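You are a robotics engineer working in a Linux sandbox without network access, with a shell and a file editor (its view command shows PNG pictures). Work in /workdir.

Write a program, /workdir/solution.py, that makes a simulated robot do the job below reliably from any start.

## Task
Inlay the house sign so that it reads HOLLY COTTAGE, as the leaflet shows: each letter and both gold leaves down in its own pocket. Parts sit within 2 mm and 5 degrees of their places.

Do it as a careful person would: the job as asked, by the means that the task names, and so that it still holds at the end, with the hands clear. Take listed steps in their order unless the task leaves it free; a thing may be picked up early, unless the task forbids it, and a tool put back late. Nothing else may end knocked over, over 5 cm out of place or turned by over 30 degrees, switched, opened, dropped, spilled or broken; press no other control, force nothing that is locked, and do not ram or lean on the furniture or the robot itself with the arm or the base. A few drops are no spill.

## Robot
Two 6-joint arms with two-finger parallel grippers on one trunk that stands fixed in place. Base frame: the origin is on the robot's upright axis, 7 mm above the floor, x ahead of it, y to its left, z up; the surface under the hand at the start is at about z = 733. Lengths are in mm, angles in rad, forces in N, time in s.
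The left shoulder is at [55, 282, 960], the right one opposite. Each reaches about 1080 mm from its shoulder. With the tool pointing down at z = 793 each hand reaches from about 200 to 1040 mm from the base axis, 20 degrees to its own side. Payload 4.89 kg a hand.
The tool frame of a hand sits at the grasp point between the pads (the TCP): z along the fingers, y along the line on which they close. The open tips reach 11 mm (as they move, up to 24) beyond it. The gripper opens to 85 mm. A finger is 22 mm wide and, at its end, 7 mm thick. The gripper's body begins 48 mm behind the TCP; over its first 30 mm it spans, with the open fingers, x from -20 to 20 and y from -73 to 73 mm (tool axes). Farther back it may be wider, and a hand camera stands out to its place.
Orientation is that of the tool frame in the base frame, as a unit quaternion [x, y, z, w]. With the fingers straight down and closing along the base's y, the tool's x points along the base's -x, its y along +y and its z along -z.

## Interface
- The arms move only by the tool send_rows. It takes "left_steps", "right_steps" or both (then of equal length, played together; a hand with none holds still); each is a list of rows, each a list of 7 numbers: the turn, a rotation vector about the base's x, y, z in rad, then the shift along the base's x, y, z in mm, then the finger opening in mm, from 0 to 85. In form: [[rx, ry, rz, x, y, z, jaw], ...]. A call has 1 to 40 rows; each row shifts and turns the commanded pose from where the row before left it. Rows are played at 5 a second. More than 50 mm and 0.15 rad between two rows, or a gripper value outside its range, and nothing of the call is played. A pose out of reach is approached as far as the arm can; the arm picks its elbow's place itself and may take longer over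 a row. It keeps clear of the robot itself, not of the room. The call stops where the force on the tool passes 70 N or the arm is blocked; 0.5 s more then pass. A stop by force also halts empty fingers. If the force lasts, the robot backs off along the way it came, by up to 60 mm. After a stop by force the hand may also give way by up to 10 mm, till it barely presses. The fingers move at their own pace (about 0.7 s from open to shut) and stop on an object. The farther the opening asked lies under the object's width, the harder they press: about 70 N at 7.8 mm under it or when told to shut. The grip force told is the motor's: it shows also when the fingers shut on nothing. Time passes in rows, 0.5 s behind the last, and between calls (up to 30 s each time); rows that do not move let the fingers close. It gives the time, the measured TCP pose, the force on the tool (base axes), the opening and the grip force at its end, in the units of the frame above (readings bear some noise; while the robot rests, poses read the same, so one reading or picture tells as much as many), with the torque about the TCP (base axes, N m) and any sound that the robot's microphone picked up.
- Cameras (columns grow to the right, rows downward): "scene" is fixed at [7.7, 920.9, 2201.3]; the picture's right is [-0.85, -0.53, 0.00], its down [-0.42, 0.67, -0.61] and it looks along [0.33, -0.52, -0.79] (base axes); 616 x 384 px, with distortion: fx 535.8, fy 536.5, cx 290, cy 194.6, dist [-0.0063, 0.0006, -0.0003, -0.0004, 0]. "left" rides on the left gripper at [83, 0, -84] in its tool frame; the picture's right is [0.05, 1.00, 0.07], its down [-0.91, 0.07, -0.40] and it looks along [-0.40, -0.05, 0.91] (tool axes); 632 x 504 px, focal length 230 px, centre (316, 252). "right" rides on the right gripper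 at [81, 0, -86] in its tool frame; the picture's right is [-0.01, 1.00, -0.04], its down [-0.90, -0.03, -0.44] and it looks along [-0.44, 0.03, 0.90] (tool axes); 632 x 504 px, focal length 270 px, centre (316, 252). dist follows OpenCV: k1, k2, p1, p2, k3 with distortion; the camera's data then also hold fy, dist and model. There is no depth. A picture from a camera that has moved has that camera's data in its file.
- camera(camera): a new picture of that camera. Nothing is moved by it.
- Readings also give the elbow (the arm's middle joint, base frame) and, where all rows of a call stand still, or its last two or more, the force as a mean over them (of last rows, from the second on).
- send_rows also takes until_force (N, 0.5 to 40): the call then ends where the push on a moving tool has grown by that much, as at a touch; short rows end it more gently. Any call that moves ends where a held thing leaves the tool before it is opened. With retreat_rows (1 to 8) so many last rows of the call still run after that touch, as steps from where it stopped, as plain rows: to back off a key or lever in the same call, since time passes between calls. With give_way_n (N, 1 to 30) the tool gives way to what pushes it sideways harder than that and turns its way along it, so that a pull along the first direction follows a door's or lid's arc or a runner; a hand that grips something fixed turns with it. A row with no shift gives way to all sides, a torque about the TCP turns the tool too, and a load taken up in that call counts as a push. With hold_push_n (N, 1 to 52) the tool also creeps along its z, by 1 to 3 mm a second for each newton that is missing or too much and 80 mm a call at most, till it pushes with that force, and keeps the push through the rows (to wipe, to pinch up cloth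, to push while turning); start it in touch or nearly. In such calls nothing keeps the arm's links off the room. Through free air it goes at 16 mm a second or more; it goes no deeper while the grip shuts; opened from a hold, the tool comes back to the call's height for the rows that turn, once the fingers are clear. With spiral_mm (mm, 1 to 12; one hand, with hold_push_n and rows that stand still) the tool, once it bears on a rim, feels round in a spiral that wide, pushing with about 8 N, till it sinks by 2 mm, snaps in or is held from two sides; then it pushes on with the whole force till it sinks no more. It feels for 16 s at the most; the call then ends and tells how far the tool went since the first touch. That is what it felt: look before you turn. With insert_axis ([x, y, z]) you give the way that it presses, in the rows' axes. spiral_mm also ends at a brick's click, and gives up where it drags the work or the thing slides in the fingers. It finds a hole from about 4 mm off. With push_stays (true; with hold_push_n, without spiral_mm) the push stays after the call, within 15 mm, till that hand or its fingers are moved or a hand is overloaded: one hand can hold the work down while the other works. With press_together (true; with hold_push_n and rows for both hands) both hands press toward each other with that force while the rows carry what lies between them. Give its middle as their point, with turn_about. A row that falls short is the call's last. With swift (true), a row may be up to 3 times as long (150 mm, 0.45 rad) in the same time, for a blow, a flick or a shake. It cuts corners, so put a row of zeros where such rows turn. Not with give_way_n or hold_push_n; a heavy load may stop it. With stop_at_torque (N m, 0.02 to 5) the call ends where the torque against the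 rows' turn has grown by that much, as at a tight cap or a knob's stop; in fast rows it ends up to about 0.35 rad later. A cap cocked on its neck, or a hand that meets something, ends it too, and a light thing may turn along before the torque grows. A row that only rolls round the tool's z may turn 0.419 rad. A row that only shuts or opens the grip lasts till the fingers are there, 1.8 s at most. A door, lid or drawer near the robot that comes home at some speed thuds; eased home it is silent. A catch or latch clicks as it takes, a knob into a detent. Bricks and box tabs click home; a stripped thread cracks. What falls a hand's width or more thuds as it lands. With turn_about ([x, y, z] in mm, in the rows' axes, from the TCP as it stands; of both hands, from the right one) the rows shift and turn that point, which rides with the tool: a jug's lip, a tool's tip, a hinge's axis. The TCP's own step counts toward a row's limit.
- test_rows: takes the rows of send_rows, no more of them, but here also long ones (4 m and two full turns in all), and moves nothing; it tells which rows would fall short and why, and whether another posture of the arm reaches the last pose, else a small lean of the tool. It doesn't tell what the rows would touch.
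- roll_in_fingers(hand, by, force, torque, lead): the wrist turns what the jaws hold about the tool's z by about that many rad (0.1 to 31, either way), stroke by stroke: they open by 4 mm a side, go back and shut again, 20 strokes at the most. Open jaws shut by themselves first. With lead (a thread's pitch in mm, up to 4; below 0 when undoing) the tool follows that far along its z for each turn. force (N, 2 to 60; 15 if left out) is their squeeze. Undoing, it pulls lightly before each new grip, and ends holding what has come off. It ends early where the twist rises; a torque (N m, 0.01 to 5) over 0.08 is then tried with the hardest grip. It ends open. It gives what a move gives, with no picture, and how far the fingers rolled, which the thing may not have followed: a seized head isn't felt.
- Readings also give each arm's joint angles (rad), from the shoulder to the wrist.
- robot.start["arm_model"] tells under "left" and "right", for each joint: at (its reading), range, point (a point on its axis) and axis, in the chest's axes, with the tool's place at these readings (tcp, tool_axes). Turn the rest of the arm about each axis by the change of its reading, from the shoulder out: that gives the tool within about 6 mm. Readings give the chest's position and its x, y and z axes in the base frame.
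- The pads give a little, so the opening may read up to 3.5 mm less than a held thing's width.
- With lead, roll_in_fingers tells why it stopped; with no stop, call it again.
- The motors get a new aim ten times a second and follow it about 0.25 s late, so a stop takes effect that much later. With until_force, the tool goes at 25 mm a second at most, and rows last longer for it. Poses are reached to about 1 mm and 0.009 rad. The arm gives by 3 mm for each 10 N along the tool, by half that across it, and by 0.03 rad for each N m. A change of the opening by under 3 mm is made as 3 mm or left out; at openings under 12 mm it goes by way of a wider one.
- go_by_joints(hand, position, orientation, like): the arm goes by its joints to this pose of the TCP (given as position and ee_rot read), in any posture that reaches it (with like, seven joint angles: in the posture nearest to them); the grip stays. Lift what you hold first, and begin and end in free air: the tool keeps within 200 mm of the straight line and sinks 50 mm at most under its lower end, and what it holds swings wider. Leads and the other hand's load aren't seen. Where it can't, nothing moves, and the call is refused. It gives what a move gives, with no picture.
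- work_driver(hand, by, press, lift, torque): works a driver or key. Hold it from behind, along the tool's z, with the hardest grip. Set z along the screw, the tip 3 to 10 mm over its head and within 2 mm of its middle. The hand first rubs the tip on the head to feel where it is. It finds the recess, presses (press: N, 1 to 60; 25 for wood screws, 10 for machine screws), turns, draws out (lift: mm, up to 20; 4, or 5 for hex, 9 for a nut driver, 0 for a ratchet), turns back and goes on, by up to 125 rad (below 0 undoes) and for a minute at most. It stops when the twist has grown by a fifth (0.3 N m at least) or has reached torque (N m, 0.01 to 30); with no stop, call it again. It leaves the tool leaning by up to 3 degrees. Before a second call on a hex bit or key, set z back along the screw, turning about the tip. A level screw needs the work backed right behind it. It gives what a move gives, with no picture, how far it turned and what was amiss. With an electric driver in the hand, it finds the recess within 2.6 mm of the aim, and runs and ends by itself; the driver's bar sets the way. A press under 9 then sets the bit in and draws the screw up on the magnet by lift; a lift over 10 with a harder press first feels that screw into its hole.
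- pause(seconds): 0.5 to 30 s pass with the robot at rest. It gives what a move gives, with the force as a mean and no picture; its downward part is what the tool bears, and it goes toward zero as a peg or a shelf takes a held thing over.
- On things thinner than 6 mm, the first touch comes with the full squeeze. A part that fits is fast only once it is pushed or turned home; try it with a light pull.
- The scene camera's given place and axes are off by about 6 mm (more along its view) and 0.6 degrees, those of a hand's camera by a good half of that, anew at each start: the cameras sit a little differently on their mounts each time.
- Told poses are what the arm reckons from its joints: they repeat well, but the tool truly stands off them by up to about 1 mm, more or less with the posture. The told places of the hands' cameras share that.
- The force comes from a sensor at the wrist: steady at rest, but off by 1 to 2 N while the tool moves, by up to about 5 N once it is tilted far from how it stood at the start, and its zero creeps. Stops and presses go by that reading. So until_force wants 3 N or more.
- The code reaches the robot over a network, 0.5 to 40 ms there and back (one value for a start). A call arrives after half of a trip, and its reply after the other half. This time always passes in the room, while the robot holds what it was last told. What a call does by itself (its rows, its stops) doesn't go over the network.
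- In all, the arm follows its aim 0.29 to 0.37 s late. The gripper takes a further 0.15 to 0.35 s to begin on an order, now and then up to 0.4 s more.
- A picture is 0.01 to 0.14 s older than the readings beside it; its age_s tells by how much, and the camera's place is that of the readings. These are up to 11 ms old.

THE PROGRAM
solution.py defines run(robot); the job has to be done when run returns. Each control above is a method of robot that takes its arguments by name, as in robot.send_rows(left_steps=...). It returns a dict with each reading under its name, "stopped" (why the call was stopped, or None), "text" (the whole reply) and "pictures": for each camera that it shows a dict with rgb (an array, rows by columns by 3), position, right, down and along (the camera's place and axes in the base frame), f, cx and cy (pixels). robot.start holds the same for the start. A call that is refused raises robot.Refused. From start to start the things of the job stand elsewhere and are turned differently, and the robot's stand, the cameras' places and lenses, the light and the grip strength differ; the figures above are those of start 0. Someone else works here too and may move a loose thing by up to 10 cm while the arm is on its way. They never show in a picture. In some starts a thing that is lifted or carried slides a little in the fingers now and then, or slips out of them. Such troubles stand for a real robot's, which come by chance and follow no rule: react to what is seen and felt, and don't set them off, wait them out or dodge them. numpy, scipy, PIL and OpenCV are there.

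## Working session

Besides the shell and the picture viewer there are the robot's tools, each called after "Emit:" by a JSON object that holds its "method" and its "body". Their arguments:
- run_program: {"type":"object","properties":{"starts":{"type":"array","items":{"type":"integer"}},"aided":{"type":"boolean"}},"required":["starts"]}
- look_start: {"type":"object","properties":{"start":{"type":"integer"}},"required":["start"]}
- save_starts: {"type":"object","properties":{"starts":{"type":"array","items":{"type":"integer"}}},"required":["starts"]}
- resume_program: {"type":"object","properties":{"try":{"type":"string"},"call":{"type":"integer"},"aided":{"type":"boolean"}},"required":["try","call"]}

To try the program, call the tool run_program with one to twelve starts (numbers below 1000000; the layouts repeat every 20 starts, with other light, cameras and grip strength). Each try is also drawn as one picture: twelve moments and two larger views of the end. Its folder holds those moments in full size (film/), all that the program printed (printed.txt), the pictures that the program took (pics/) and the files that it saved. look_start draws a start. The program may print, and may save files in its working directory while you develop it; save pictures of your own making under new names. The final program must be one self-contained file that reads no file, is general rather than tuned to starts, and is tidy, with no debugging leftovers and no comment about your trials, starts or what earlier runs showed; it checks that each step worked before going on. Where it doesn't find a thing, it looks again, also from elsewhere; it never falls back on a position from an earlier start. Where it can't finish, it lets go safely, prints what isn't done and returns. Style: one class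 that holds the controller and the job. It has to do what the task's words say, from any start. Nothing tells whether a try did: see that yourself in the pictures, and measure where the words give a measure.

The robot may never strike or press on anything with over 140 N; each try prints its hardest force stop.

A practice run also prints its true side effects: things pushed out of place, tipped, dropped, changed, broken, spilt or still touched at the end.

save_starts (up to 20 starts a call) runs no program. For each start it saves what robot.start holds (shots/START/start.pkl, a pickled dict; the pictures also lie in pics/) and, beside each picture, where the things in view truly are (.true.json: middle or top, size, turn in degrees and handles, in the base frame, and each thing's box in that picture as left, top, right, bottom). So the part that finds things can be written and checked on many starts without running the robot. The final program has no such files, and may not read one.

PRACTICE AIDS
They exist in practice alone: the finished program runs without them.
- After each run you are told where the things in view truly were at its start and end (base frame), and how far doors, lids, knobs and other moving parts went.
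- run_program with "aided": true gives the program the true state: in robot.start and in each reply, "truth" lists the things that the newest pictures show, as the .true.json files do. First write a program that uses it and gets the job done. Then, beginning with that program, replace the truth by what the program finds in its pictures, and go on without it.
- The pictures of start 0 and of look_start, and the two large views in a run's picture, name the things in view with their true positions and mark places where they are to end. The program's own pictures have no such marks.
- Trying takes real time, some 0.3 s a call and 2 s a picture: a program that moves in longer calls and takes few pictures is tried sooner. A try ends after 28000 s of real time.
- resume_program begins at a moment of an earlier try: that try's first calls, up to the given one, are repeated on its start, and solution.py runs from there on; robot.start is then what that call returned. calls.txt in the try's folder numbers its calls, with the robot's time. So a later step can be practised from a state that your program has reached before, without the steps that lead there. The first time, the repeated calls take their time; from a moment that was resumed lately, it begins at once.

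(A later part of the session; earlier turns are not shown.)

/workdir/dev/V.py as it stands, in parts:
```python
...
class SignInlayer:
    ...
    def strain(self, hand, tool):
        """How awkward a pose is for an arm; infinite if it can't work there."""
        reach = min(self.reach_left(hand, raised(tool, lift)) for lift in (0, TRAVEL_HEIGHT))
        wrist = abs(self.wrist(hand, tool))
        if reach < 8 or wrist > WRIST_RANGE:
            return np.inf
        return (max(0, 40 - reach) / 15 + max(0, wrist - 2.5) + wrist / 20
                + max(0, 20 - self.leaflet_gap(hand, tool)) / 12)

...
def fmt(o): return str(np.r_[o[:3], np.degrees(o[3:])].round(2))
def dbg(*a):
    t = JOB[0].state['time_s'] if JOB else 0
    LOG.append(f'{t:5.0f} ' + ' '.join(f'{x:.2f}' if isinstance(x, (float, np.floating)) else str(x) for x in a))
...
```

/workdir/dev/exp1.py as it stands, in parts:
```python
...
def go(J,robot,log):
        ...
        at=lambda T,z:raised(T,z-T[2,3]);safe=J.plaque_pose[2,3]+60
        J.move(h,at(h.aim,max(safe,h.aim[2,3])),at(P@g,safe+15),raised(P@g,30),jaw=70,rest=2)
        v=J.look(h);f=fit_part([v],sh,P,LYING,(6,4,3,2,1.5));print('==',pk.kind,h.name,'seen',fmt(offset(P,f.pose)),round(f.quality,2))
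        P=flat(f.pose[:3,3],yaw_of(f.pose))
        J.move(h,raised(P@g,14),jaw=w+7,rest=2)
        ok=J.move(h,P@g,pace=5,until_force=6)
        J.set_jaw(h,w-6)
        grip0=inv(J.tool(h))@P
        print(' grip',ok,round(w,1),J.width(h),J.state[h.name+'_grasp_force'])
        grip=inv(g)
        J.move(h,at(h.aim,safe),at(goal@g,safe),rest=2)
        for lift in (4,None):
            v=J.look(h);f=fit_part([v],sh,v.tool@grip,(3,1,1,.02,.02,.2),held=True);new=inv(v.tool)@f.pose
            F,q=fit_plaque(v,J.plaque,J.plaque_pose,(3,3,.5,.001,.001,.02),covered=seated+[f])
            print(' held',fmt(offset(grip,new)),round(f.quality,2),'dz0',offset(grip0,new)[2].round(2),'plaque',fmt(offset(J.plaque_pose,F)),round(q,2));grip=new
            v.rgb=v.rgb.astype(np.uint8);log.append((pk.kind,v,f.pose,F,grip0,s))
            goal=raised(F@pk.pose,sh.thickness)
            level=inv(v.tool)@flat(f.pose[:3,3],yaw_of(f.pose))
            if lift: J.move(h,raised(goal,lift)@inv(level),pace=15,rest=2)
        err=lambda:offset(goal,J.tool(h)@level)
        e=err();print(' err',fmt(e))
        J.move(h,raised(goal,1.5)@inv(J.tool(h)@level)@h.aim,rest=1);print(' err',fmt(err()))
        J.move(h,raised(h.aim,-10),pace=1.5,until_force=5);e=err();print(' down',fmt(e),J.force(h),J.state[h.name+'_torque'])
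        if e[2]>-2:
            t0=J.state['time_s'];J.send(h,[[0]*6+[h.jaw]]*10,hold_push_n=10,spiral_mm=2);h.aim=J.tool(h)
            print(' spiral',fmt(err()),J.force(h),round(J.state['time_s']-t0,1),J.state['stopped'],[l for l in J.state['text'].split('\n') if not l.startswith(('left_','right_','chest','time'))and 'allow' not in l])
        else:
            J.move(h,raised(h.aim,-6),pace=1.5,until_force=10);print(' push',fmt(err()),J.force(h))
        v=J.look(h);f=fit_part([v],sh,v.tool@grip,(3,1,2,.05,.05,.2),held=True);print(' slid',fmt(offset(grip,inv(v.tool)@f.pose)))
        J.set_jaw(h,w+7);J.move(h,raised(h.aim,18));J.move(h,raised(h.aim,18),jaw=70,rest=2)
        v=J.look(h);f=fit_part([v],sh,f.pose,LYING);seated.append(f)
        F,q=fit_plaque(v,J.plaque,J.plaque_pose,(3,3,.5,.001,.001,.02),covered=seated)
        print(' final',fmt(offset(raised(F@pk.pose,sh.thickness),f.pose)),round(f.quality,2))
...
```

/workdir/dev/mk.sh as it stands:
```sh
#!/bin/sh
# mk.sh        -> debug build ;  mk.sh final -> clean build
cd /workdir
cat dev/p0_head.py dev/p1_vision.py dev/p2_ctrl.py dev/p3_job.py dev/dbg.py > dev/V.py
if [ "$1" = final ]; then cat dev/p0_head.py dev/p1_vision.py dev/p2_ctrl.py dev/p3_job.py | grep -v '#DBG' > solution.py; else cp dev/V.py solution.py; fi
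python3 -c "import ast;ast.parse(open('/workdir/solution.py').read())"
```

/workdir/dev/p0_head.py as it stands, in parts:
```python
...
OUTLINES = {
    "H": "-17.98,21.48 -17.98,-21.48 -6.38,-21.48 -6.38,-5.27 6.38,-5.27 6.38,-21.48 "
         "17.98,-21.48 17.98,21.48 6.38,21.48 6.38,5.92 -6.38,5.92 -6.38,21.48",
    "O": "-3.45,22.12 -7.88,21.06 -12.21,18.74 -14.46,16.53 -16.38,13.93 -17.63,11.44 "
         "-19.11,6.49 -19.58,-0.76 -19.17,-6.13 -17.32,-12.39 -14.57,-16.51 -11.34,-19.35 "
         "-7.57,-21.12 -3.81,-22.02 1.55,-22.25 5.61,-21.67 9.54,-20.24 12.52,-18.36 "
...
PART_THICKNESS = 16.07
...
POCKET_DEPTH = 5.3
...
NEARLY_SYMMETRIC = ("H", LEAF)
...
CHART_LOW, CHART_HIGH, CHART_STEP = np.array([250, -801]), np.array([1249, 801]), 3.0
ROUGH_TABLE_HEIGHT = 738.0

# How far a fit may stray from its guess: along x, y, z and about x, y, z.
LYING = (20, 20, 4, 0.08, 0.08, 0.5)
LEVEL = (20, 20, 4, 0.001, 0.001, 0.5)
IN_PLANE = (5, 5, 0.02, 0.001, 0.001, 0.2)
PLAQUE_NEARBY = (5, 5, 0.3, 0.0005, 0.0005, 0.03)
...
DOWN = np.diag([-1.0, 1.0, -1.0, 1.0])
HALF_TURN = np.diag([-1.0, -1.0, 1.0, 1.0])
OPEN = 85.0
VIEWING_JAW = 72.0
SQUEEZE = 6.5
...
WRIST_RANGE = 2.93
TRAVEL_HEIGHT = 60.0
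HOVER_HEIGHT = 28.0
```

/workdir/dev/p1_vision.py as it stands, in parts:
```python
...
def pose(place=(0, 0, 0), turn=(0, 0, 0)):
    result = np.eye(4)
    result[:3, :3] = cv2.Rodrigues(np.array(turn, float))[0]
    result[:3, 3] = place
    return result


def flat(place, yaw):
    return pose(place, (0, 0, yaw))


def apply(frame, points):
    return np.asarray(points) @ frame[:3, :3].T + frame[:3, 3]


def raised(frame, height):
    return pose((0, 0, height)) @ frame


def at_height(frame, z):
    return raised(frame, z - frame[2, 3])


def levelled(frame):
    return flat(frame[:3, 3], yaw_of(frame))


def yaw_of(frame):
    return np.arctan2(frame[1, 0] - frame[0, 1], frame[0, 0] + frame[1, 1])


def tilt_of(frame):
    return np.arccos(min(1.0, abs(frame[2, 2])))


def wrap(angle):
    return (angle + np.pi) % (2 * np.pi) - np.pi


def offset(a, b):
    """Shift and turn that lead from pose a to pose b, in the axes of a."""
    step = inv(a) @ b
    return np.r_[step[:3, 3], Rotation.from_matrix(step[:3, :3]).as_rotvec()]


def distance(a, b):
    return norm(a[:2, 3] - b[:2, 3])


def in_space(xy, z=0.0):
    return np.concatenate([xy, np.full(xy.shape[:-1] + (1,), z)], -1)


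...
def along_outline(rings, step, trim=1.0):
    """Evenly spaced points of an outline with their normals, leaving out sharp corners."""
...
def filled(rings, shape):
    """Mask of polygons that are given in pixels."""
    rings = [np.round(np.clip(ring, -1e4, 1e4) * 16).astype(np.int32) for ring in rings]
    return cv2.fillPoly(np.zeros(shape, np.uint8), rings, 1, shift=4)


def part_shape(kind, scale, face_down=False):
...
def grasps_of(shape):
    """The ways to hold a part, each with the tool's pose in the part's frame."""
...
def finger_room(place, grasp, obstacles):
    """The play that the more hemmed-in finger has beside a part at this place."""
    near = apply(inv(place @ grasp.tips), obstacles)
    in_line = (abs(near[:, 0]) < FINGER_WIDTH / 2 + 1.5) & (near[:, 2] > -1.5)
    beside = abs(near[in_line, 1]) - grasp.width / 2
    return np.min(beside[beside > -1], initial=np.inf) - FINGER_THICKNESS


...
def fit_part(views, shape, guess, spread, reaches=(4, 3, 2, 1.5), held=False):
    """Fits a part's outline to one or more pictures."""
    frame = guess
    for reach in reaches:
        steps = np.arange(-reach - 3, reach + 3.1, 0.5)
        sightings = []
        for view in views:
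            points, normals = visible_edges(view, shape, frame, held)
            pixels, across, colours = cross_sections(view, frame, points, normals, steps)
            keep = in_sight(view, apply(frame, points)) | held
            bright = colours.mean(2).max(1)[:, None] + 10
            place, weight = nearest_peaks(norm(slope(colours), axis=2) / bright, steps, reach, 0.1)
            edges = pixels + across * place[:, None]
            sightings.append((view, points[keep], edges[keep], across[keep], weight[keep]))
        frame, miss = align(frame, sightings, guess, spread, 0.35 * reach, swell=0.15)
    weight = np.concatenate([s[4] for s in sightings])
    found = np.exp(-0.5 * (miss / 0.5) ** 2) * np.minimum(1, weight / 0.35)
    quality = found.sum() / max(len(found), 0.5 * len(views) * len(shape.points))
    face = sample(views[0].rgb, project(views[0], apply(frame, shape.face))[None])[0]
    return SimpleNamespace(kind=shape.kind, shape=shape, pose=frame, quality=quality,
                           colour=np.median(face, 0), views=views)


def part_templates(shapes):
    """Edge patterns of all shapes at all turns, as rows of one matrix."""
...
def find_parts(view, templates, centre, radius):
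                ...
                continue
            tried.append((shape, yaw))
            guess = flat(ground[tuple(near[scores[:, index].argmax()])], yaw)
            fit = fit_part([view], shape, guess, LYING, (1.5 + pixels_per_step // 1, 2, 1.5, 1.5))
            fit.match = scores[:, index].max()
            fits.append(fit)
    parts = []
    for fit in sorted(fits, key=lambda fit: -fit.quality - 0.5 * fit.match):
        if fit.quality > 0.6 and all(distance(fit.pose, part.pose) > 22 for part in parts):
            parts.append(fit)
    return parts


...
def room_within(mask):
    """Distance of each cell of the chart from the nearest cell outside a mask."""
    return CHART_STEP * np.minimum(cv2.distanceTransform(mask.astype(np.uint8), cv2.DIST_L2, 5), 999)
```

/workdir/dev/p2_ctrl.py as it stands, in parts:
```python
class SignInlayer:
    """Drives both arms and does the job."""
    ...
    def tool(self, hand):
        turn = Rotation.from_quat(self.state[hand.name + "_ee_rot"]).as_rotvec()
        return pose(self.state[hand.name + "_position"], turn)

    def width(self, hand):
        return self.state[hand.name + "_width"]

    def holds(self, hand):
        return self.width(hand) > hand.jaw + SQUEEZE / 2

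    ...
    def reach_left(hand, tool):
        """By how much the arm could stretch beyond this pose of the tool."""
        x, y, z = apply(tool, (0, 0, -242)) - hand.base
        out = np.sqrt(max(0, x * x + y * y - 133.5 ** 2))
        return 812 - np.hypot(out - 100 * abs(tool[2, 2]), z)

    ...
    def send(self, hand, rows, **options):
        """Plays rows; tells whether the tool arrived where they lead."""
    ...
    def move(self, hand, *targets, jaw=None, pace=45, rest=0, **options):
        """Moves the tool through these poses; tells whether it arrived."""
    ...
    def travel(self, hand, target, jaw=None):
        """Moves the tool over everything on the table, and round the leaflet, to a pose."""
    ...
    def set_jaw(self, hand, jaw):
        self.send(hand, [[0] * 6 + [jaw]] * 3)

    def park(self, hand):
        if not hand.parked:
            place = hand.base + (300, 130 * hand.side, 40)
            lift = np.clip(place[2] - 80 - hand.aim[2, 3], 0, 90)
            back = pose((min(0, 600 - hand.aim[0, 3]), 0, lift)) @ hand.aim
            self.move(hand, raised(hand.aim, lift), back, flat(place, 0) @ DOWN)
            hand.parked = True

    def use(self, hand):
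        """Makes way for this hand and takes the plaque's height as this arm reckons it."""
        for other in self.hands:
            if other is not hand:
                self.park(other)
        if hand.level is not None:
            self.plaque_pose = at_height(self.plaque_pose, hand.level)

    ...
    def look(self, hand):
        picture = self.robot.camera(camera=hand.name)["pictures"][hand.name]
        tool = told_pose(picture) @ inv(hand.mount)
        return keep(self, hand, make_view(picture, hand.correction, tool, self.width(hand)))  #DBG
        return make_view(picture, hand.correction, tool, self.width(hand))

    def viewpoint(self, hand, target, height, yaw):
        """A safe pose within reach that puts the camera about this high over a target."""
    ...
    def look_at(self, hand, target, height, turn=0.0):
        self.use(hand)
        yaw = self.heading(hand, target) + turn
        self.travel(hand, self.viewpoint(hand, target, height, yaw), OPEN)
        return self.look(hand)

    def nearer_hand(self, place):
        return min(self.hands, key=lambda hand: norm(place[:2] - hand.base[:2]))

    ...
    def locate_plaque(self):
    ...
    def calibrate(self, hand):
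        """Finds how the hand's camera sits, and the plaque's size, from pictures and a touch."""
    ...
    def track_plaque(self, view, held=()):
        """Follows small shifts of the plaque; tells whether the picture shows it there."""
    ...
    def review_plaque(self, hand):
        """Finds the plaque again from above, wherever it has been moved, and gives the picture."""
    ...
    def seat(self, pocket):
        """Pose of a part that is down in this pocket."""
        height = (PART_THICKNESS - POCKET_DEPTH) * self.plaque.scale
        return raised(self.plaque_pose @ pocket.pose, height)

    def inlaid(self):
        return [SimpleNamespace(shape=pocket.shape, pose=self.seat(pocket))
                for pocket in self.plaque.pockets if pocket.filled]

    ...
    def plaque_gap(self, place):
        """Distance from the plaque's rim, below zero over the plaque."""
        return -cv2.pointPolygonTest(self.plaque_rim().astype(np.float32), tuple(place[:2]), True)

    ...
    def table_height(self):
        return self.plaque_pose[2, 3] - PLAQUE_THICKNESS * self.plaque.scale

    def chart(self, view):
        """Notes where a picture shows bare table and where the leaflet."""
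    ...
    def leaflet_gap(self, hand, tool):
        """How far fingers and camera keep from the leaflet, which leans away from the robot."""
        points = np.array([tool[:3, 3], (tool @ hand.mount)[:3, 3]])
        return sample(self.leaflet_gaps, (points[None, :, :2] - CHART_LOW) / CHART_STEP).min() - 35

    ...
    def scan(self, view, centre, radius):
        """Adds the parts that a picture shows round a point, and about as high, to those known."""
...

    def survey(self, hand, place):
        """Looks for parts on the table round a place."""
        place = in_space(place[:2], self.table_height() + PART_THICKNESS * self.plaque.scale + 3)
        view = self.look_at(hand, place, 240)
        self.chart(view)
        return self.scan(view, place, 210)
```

View /workdir/out/a.png

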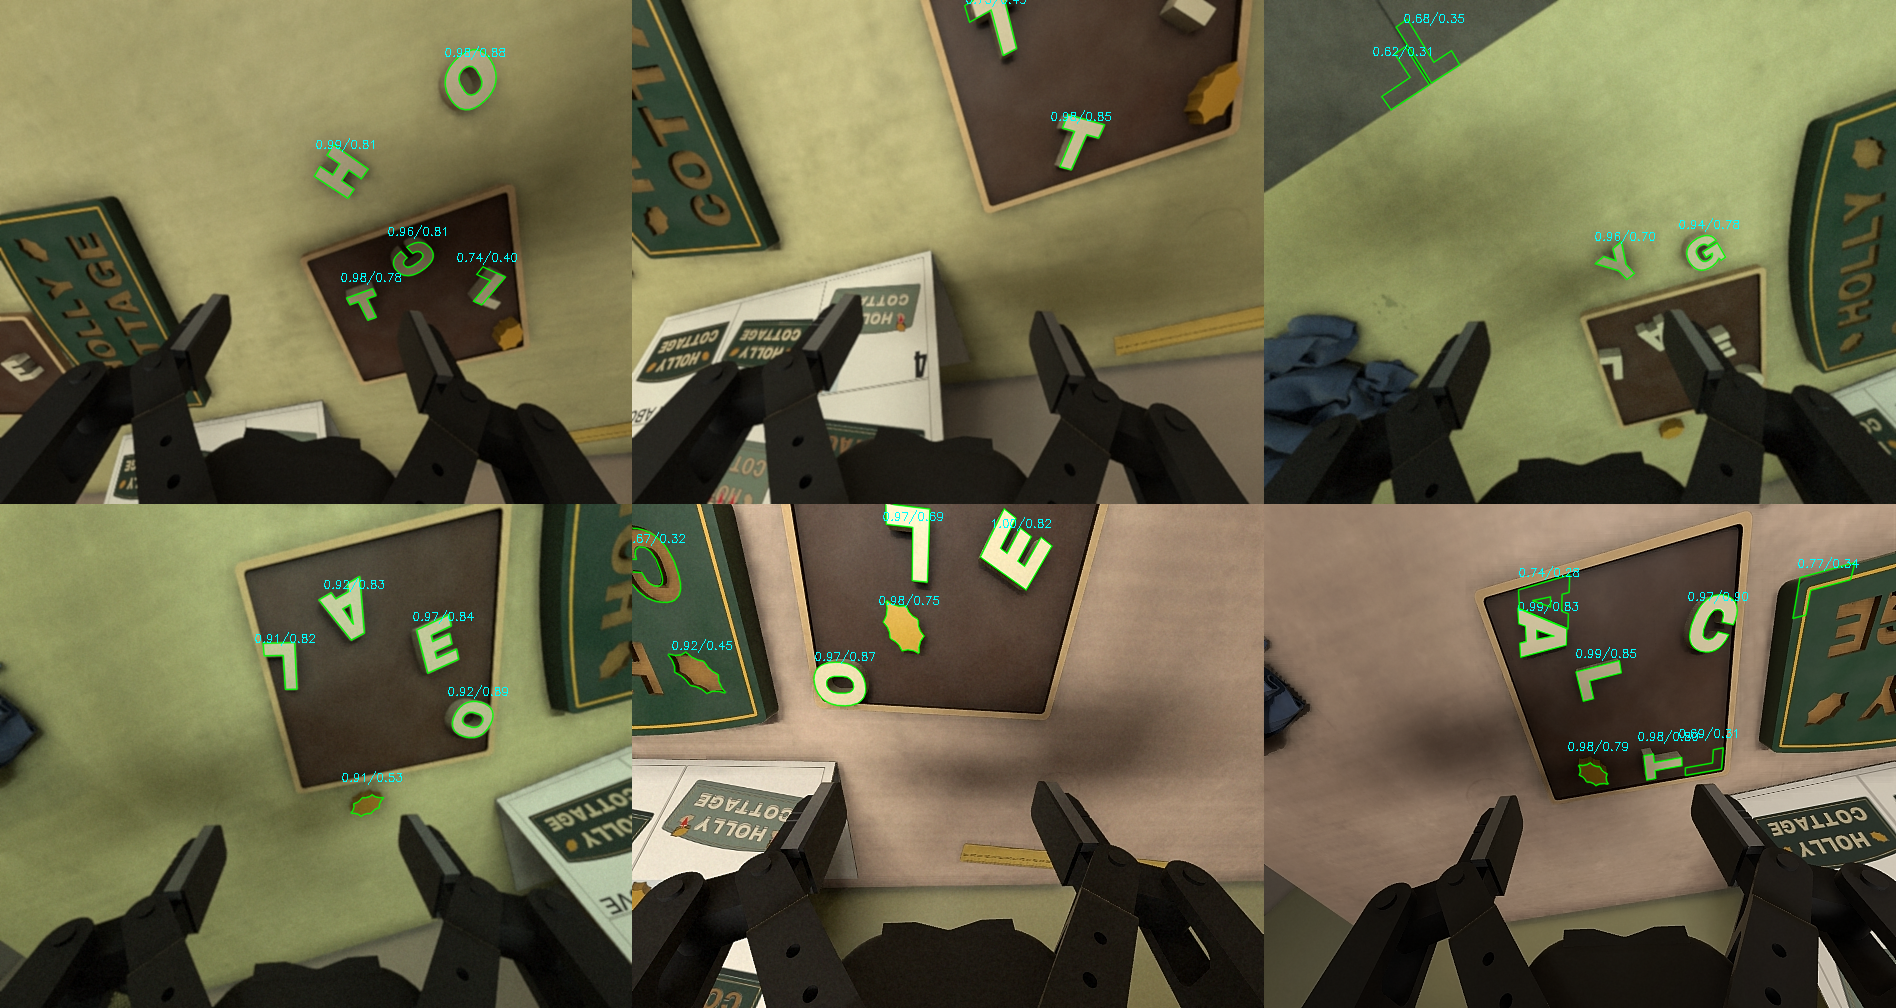

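```bash
cd /workdir && python3 - <<'EOF'
v=open('dev/p1_vision.py').read()
v=v.replace("if fit.quality > 0.6 and all(distance","if fit.quality > 0.8 and all(distance")
v=v.replace("colour=np.median(face, 0), views=views)","colour=np.median(face, 0), views=views, examiner=None)")
open('dev/p1_vision.py','w').write(v)
c=open('dev/p2_ctrl.py').read()
a=c.index('    def survey(')
c=c[:a]+'''    def survey(self, hand, place):
        """Looks for parts on the table round a place."""
        place = in_space(place[:2], self.table_height() + PART_THICKNESS * self.plaque.scale + 3)
        view = self.look_at(hand, place, 240)
        self.chart(view)
        self.scan(view, place, 290)

    def search(self, hand, place, turn=0.0):
        """Looks for parts round a place, on the table as well as on the plaque."""
        levels = np.array([self.table_height() + 3, self.plaque_pose[2, 3] + 3])
        levels += PART_THICKNESS * self.plaque.scale
        view = self.look_at(hand, in_space(place[:2], levels[1]), 180, turn)
        self.chart(view)
        for z in levels:
            self.scan(view, in_space(place[:2], z), 200)

    def loose(self, kind):
        return [part for part in self.parts if part.kind == kind]

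    def find(self, kind):
        """Searches from ever more places till a part of this kind is known."""
        places = [self.plaque_pose[:3, 3] + (ahead, aside * side, 0)
                  for ahead, aside in SEARCH_PLACES for side in (1, -1)]
        for turn in (0.0, 2.0):
            for place in places:
                if self.loose(kind):
                    return True
                place[0] = max(place[0], 380)
                self.search(self.nearer_hand(place), place, turn)
        return bool(self.loose(kind))
'''
open('dev/p2_ctrl.py','w').write(c)
h=open('dev/p0_head.py').read()
h=h.replace('''ROUGH_TABLE_HEIGHT = 738.0
''','''ROUGH_TABLE_HEIGHT = 738.0
# Where to look for parts: ahead of the plaque's middle and to either side of it.
SURVEY_PLACES = ((-160, 330), (70, 310))
SEARCH_PLACES = ((-50, 420), (-60, 230), (130, 400), (-240, 380), (-240, 140), (0, 70),
                 (130, 220), (-130, 580), (70, 580))
''')
h=h.replace("LEVEL = (20","COCKED = (20, 20, 6, 0.3, 0.3, 0.5)\nLEVEL = (20")
open('dev/p0_head.py','w').write(h)
EOF
cat > dev/p3_job.py <<'EOF'

    # ------------------------------------------------------------------------------ planning

    def strain(self, hand, tool):
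        """How awkward a pose is for an arm; infinite if it can't work there."""
        reach = min(self.reach_left(hand, raised(tool, lift)) for lift in (0, TRAVEL_HEIGHT))
        wrist = abs(self.wrist(hand, tool))
        if reach < 8 or wrist > WRIST_RANGE:
            return np.inf
        failures = sum(2 + (other is hand) for other, failed in self.setbacks
                       if distance(failed, tool) < 15 and abs(failed[:3, 1] @ tool[:3, 1]) > 0.97)
        return (max(0, 40 - reach) / 15 + max(0, wrist - 2.5) + wrist / 20 + failures
                + max(0, 20 - self.leaflet_gap(hand, tool)) / 12)

    def options(self, part, place):
        """Every way for a hand to grip or let go of a part at a place, with its cost."""
        others = [other for other in self.parts + self.inlaid() if other is not part]
        rims = np.vstack([apply(self.plaque_pose, along_outline([self.plaque.rim], 2, 0)[0])]
                         + [apply(other.pose, other.shape.rim) for other in others])
        obstacles = rims[norm(rims - place[:3, 3], axis=1) < 60]
        options = []
        for grasp in grasps_of(part.shape):
            room = finger_room(place, grasp, obstacles)
            for hand in self.hands:
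                cost = self.strain(hand, place @ grasp.tool) if room > 2 else np.inf
                cost += grasp.cost / 2 + max(0, 6 - room) + 0.2 * hand.parked
                options.append(SimpleNamespace(hand=hand, part=part, grasp=grasp, place=place,
                                               jaw=grasp.width + min(room, 8), cost=cost))
        return options

    def free_spots(self):
        """Bare places on the table where a part can be laid down, the handiest first."""
        spots = self.ground[::8, ::8][room_within(self.bare)[::8, ::8] > 48]
        spots = [spot for spot in spots if 370 < spot[0] < 800 and self.plaque_gap(spot) > 55
                 and all(norm(spot - part.pose[:2, 3]) > 80 for part in self.parts)]
        return sorted(spots, key=lambda spot: norm(spot - (500, 0)))[:20]

    def lay_down_plan(self, take, then=None):
        """Where to lay a part down so that the option given as then can be used on it next."""
        height = self.table_height() + take.part.shape.thickness
        places = [flat((*spot, height), yaw) for spot in self.free_spots()
                  for yaw in np.radians(np.arange(0, 360, 45))]
        costs = [sum(self.strain(way.hand, place @ way.grasp.tool) for way in (take, then) if way)
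                 + index / 200 for index, place in enumerate(places)]
        if min(costs, default=np.inf) == np.inf:
            return []
        cost = take.cost + (then.cost if then else 20) + min(costs) + 5
        give = SimpleNamespace(place=places[np.argmin(costs)], jaw=take.grasp.width + 10)
        return [SimpleNamespace(take=take, give=give, direct=False, cost=cost)]

    def plan(self, pocket):
        """The best next carry: into the pocket, to the table for a new grip, or to make room."""
        def cheapest(options):
            return min(options, key=lambda option: option.cost)

        plans = []
        for part in self.loose(pocket.kind):
            takes, gives = self.options(part, part.pose), self.options(part, self.seat(pocket))
            for take in takes:
                take.cost -= part.examiner is take.hand
            plans += [SimpleNamespace(take=take, give=give, direct=True, cost=take.cost + give.cost)
                      for take, give in zip(takes, gives)]
            if cheapest(plans).cost > 5:
                plans += self.lay_down_plan(cheapest(takes), cheapest(gives))
            if cheapest(plans).cost > 20:
                for other in self.parts:
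                    if other is not part and distance(other.pose, part.pose) < 70:
                        plans += self.lay_down_plan(cheapest(self.options(other, other.pose)))
        best = cheapest(plans)
        dbg(' plan', best.take.hand.name, best.take.part.kind, best.take.part.pose[:2, 3].round(), 'sides', best.take.grasp.sides, 'gcost', best.take.grasp.cost, 'direct', best.direct, best.cost)  #DBG
        return best if best.cost < np.inf else None

    # ------------------------------------------------------------------------------ handling

    def forget(self, part):
        self.parts = [other for other in self.parts if other is not part]

    def examine(self, take):
        """Looks at a part and its neighbours from above."""
        hand, part = take.hand, take.part
        self.use(hand)
        middle, yaw = part.pose[:3, 3], yaw_of(part.pose @ take.grasp.tool @ DOWN)
        self.travel(hand, self.viewpoint(hand, middle, 165, yaw), OPEN)
        view = self.look(hand)
        self.forget(part)
        if self.plaque_gap(middle) < 0 and not self.track_plaque(view, [part]):
            self.review_plaque(hand)
        found = self.scan(view, middle, 135)
        for fit in found:
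            if distance(fit.pose, part.pose) < 40:
                fit.examiner = hand
        if all(fit.kind != part.kind for fit in found):
            self.search(hand, middle)

    def measure(self, view, part):
        """Pose of a lying part from a close picture together with the one from above."""
        close = fit_part([view], part.shape, part.pose, LYING, (6, 4, 3, 2))
        ways = [close.pose] + [close.pose @ HALF_TURN] * (part.kind in NEARLY_SYMMETRIC)
        fits = [fit_part([view, part.views[0]], part.shape, way, COCKED) for way in ways]
        fit = max(fits, key=lambda fit: fit.quality)
        dbg('  measure', view.n, fmt(offset(part.pose, fit.pose)), 'tilt', np.degrees(tilt_of(fit.pose)), 'h', fit.pose[2, 3] - self.table_height() - part.shape.thickness, close.quality, np.array([f.quality for f in fits]))  #DBG
        if tilt_of(fit.pose) < 0.045:
            fit = fit_part(fit.views, part.shape, levelled(fit.pose), LEVEL, (2, 1.5))
        return fit if min(fit.quality, close.quality) > 0.7 else None

    def pick(self, take):
        """Takes a last look at a part and grips it; gives its pose in the tool's frame, or None."""
        hand, grasp = take.hand, take.grasp
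        over = pose((0, 0, HOVER_HEIGHT)) @ grasp.tool
        if not self.travel(hand, take.part.pose @ over, VIEWING_JAW):
            self.setbacks.append((hand, take.part.pose @ grasp.tool))
            return None
        part = self.measure(self.look(hand), take.part)
        if part is None:
            take.part.examiner = None
            return None
        if self.note_if_seated(part):
            self.forget(take.part)
            return None
        change, take.part.pose = offset(take.part.pose, part.pose), part.pose
        if norm(change[:2]) > 5 or norm(change[3:]) > 0.2:
            return None
        take.part.examiner = None
        self.move(hand, part.pose @ over, jaw=take.jaw, rest=4)
        if self.move(hand, part.pose @ grasp.tool, pace=5, until_force=6):
            self.set_jaw(hand, grasp.width - SQUEEZE)
            dbg('  grip', grasp.width, self.width(hand), self.state[hand.name + '_grasp_force'], self.state[hand.name + '_ft_force'])  #DBG
            if abs(self.width(hand) - grasp.width) < 2.5:
                self.forget(take.part)
                miss = offset(part.pose @ grasp.tool, self.tool(hand))
                return pose(-miss[:3] * (1, 0, 1)) @ inv(grasp.tool)
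        dbg('  PICK FAILED', fmt(offset(part.pose @ grasp.tool, self.tool(hand))), self.state['stopped'])  #DBG
        self.setbacks.append((hand, part.pose @ grasp.tool))
        self.let_go(hand, take.jaw)
        return None

    def let_go(self, hand, jaw):
        self.set_jaw(hand, jaw)
        self.move(hand, raised(hand.aim, 22))
        self.move(hand, raised(hand.aim, 14), jaw=VIEWING_JAW, rest=3)

    def lose(self, hand, kind):
        """Looks for a part that has left the fingers."""
        dbg('  LOST', kind, hand.aim[:3, 3], self.width(hand), self.state['text'][-300:])  #DBG
        place, known = hand.aim[:3, 3], len(self.loose(kind))
        for turn in (0.0, 2.0, -2.0):
            self.search(hand, place, turn)
            if len(self.loose(kind)) > known:
                return

    def lay_down(self, take, give, grip):
        hand = take.hand
        self.travel(hand, raised(give.place, 30) @ inv(grip))
        if not self.holds(hand):
            return self.lose(hand, take.part.kind)
        self.move(hand, raised(hand.aim, self.table_height() + take.part.shape.thickness - 6
                               - (hand.aim @ grip)[2, 3]), pace=4, until_force=5)
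        take.part.pose = self.tool(hand) @ grip
        self.parts.append(take.part)
        self.let_go(hand, give.jaw)

    def insert(self, take, give, grip, pocket):
        """Carries a part to its pocket, feels it in, lets go and checks how it sits."""
        hand, shape = take.hand, pocket.shape
        depth = POCKET_DEPTH * self.plaque.scale

        def height():
            return (self.tool(hand) @ grip)[2, 3] - self.seat(pocket)[2, 3]

        for attempt in range(4):
            self.travel(hand, raised(self.seat(pocket), 28) @ inv(grip))
            if not self.holds(hand):
                return self.lose(hand, shape.kind)
            view = self.look(hand)
            held = fit_part([view], shape, view.tool @ grip, IN_PLANE, held=True)
            dbg('  held', view.n, fmt(offset(inv(grip), inv(held.pose) @ view.tool)), held.quality, self.width(hand))  #DBG
            grip = inv(view.tool) @ held.pose
            if not self.track_plaque(view, [held]):
                self.review_plaque(hand)
                continue
            over = raised(self.seat(pocket), depth + 2) @ inv(grip)
            self.move(hand, at_height(over, hand.aim[2, 3] - 4))
            if self.move(hand, over, pace=5, until_force=5):
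                dbg('  over', fmt(offset(self.seat(pocket), self.tool(hand) @ grip)))  #DBG
                self.move(hand, raised(over, -depth - 6), pace=1.5, until_force=5)
            dbg('  touch', fmt(offset(self.seat(pocket), self.tool(hand) @ grip)))  #DBG
            for options in ({}, {"spiral_mm": 2 + attempt}):
                if 1.5 < height() < depth + 3 and self.holds(hand):
                    self.send(hand, [[0] * 6 + [hand.jaw]] * 8, hold_push_n=9,
                              insert_axis=[0, 0, -1], **options)
                    dbg('  push', options, fmt(offset(self.seat(pocket), self.tool(hand) @ grip)), self.state[hand.name + '_ft_force'], (self.state['stopped'] or '')[30:70])  #DBG
            if height() < depth / 2:
                break
        self.let_go(hand, give.jaw)
        view = self.look(hand)
        fit = fit_part([view], shape, self.seat(pocket), COCKED, (8, 6, 4, 3, 2, 1.5))
        self.track_plaque(view, [fit])
        if not self.note_if_seated(fit):
            dbg('  NOT SEATED', view.n)  #DBG
            self.parts.append(fit)

    def note_if_seated(self, part):
        """Tells whether a part is down in a pocket, and marks that pocket as filled."""
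        for pocket in self.plaque.pockets:
            if pocket.kind == part.kind and distance(self.seat(pocket), part.pose) < 5:
                miss = offset(self.seat(pocket), part.pose)
                dbg('  seat', fmt(miss), part.quality)  #DBG
                turn = abs(wrap(2 * miss[5]) / 2) if part.kind == "O" else abs(miss[5])
                pocket.filled = (part.quality > 0.75 and norm(miss[:2]) < 1.4 and miss[2] < 1.3
                                 and tilt_of(part.pose) < 0.05 and turn < 0.06)
                return pocket.filled
        return False

    # ------------------------------------------------------------------------------ the job

    def prepare(self):
        self.locate_plaque()
        for hand in self.hands:
            self.calibrate(hand)
            self.templates = part_templates([part_shape(kind, self.plaque.scale)
                                             for kind in OUTLINES])
            for ahead, aside in SURVEY_PLACES:
                self.survey(hand, self.plaque_pose[:3, 3] + (ahead, aside * hand.side, 0))
        dbg('PARTS', ''.join(sorted(p.kind[0] for p in self.parts)))  #DBG

    def inlay(self, pocket):
        dbg('==', pocket.kind)  #DBG
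        for _ in range(16):
            if pocket.filled or not self.find(pocket.kind):
                return
            plan = self.plan(pocket)
            if plan is None:
                return
            if plan.take.part.examiner is not plan.take.hand:
                self.examine(plan.take)
                continue
            self.use(plan.take.hand)
            grip = self.pick(plan.take)
            if grip is not None and plan.direct:
                self.insert(plan.take, plan.give, grip, pocket)
            elif grip is not None:
                self.lay_down(plan.take, plan.give, grip)

    def work(self):
        self.prepare()
        for pocket in self.plaque.pockets:
            self.inlay(pocket)
        for hand in self.hands:
            self.park(hand)
        print("Not done:", [pocket.kind for pocket in self.plaque.pockets if not pocket.filled])


def run(robot):
    SignInlayer(robot).work()
EOF
sh dev/mk.sh
```

```text
(no output)
```

Emit:
{"method": "run_program", "body": {"starts": [8,14], "aided": true}}

```text
start 8: the program ran to its end; ended at 617 s after 327 calls; force stops 0; side effects: none; picture: runs/008_start8/film.png
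truly, at the start (base frame, mm): house sign plaque middle [752.0, -108.0, 752.0], turned -177.0 degrees; letter h inlay middle [578.0, 215.0, 748.0], turned 142.0 degrees; letter o inlay middle [904.0, -260.0, 754.0], turned -29.0 degrees; letter l inlay middle [718.0, 377.0, 754.0], turned 63.0 degrees; letter l inlay middle [815.0, -435.0, 754.0], turned -100.0 degrees; letter y inlay middle [676.0, -391.0, 748.0], turned 116.0 degrees; letter c inlay middle [673.0, 286.0, 754.0], turned -142.0 degrees; letter o inlay middle [517.0, 322.0, 748.0], turned 127.0 degrees; letter t inlay middle [817.0, 304.0, 754.0], turned 74.0 degrees; letter t inlay middle [730.0, 236.0, 754.0], turned 111.0 degrees; letter a inlay middle [786.0, -368.0, 754.0], turned -75.0 degrees; letter g inlay middle [691.0, -299.0, 748.0], turned 111.0 degrees; letter e inlay middle [826.0, -294.0, 754.0], turned 102.0 degrees; holly leaf inlay middle [785.0, 408.0, 754.0], turned 168.0 degrees; holly leaf inlay middle [984.0, -377.0, 748.0], turned 106.0 degrees; first letter board middle [741.0, 302.0, 747.0], turned -73.0 degrees
truly, at the end (base frame, mm): house sign plaque middle [751.0, -109.0, 752.0], turned -178.0 degrees; letter h inlay middle [826.0, -132.0, 765.0], turned -178.0 degrees; letter o inlay middle [786.0, -134.0, 765.0], turned 2.0 degrees; letter l inlay middle [715.0, -137.0, 765.0], turned -178.0 degrees; letter l inlay middle [748.0, -135.0, 765.0], turned -178.0 degrees; letter y inlay middle [681.0, -138.0, 765.0], turned -178.0 degrees; letter c inlay middle [866.0, -62.0, 765.0], turned -178.0 degrees; letter o inlay middle [825.0, -64.0, 765.0], turned -177.0 degrees; letter t inlay middle [747.0, -66.0, 765.0], turned -178.0 degrees; letter t inlay middle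 [785.0, -65.0, 765.0], turned -177.0 degrees; letter a inlay middle [712.0, -69.0, 765.0], turned -178.0 degrees; letter g inlay middle [670.0, -70.0, 765.0], turned -178.0 degrees; letter e inlay middle [826.0, -294.0, 754.0], turned 102.0 degrees; holly leaf inlay middle [874.0, -132.0, 765.0], turned -38.0 degrees; holly leaf inlay middle [631.0, -140.0, 765.0], turned -139.0 degrees; yellow cloth middle [452.0, 605.0, 761.0], its own corners [[538.0, 671.0, 742.0], [444.0, 618.0, 742.0], [344.0, 513.0, 742.0], [448.0, 704.0, 742.0]], 28% lying open
Not done: ['E']
sim 617.5 real 769 cpu 32 pics 92

start 14: the program ran to its end; ended at 900 s after 448 calls; force stops 0; side effects: none; picture: runs/008_start14/film.png
truly, at the start (base frame, mm): house sign plaque middle [743.0, -214.0, 753.0], turned -107.0 degrees; letter h inlay middle [690.0, 146.0, 756.0], turned 157.0 degrees; letter o inlay middle [841.0, 9.0, 756.0], turned 168.0 degrees; letter l inlay middle [760.0, 92.0, 756.0], turned -106.0 degrees; letter l inlay middle [593.0, -524.0, 756.0], turned -17.0 degrees; letter y inlay middle [712.0, 203.0, 756.0], turned -112.0 degrees; letter c inlay middle [600.0, -419.0, 756.0], turned 46.0 degrees; letter o inlay middle [621.0, 226.0, 750.0], turned 98.0 degrees; letter t inlay middle [712.0, -507.0, 756.0], turned 162.0 degrees; letter t inlay middle [443.0, -402.0, 750.0], turned 56.0 degrees; letter a inlay middle [531.0, -548.0, 756.0], turned -35.0 degrees; letter g inlay middle [518.0, -347.0, 750.0], turned 38.0 degrees; letter e inlay middle [779.0, 167.0, 756.0], turned 139.0 degrees; holly leaf inlay middle [810.0, 74.0, 756.0], turned -161.0 degrees; holly leaf inlay middle [683.0, -583.0, 756.0], turned 23.0 degrees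; second letter board middle [623.0, -513.0, 748.0], turned -108.0 degrees
truly, at the end (base frame, mm): house sign plaque middle [743.0, -214.0, 753.0], turned -107.0 degrees; letter h inlay middle [792.0, -149.0, 767.0], turned -107.0 degrees; letter o inlay middle [724.0, -125.0, 767.0], turned -107.0 degrees; letter l inlay middle [768.0, -227.0, 767.0], turned -107.0 degrees; letter l inlay middle [758.0, -260.0, 767.0], turned -107.0 degrees; letter y inlay middle [747.0, -294.0, 767.0], turned -107.0 degrees; letter c inlay middle [736.0, -85.0, 767.0], turned -107.0 degrees; letter o inlay middle [780.0, -189.0, 767.0], turned 73.0 degrees; letter t inlay middle [711.0, -165.0, 767.0], turned -107.0 degrees; letter t inlay middle [700.0, -203.0, 767.0], turned -107.0 degrees; letter a inlay middle [531.0, -548.0, 756.0], turned -35.0 degrees; letter g inlay middle [676.0, -281.0, 767.0], turned -107.0 degrees; letter e inlay middle [665.0, -318.0, 767.0], turned -107.0 degrees; holly leaf inlay middle [733.0, -344.0, 767.0], turned -67.0 degrees; holly leaf inlay middle [808.0, -100.0, 767.0], turned 33.0 degrees; second letter board middle [623.0, -513.0, 748.0], turned -108.0 degrees
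Not done: []
sim 900.2 real 986 cpu 129 pics 146
```

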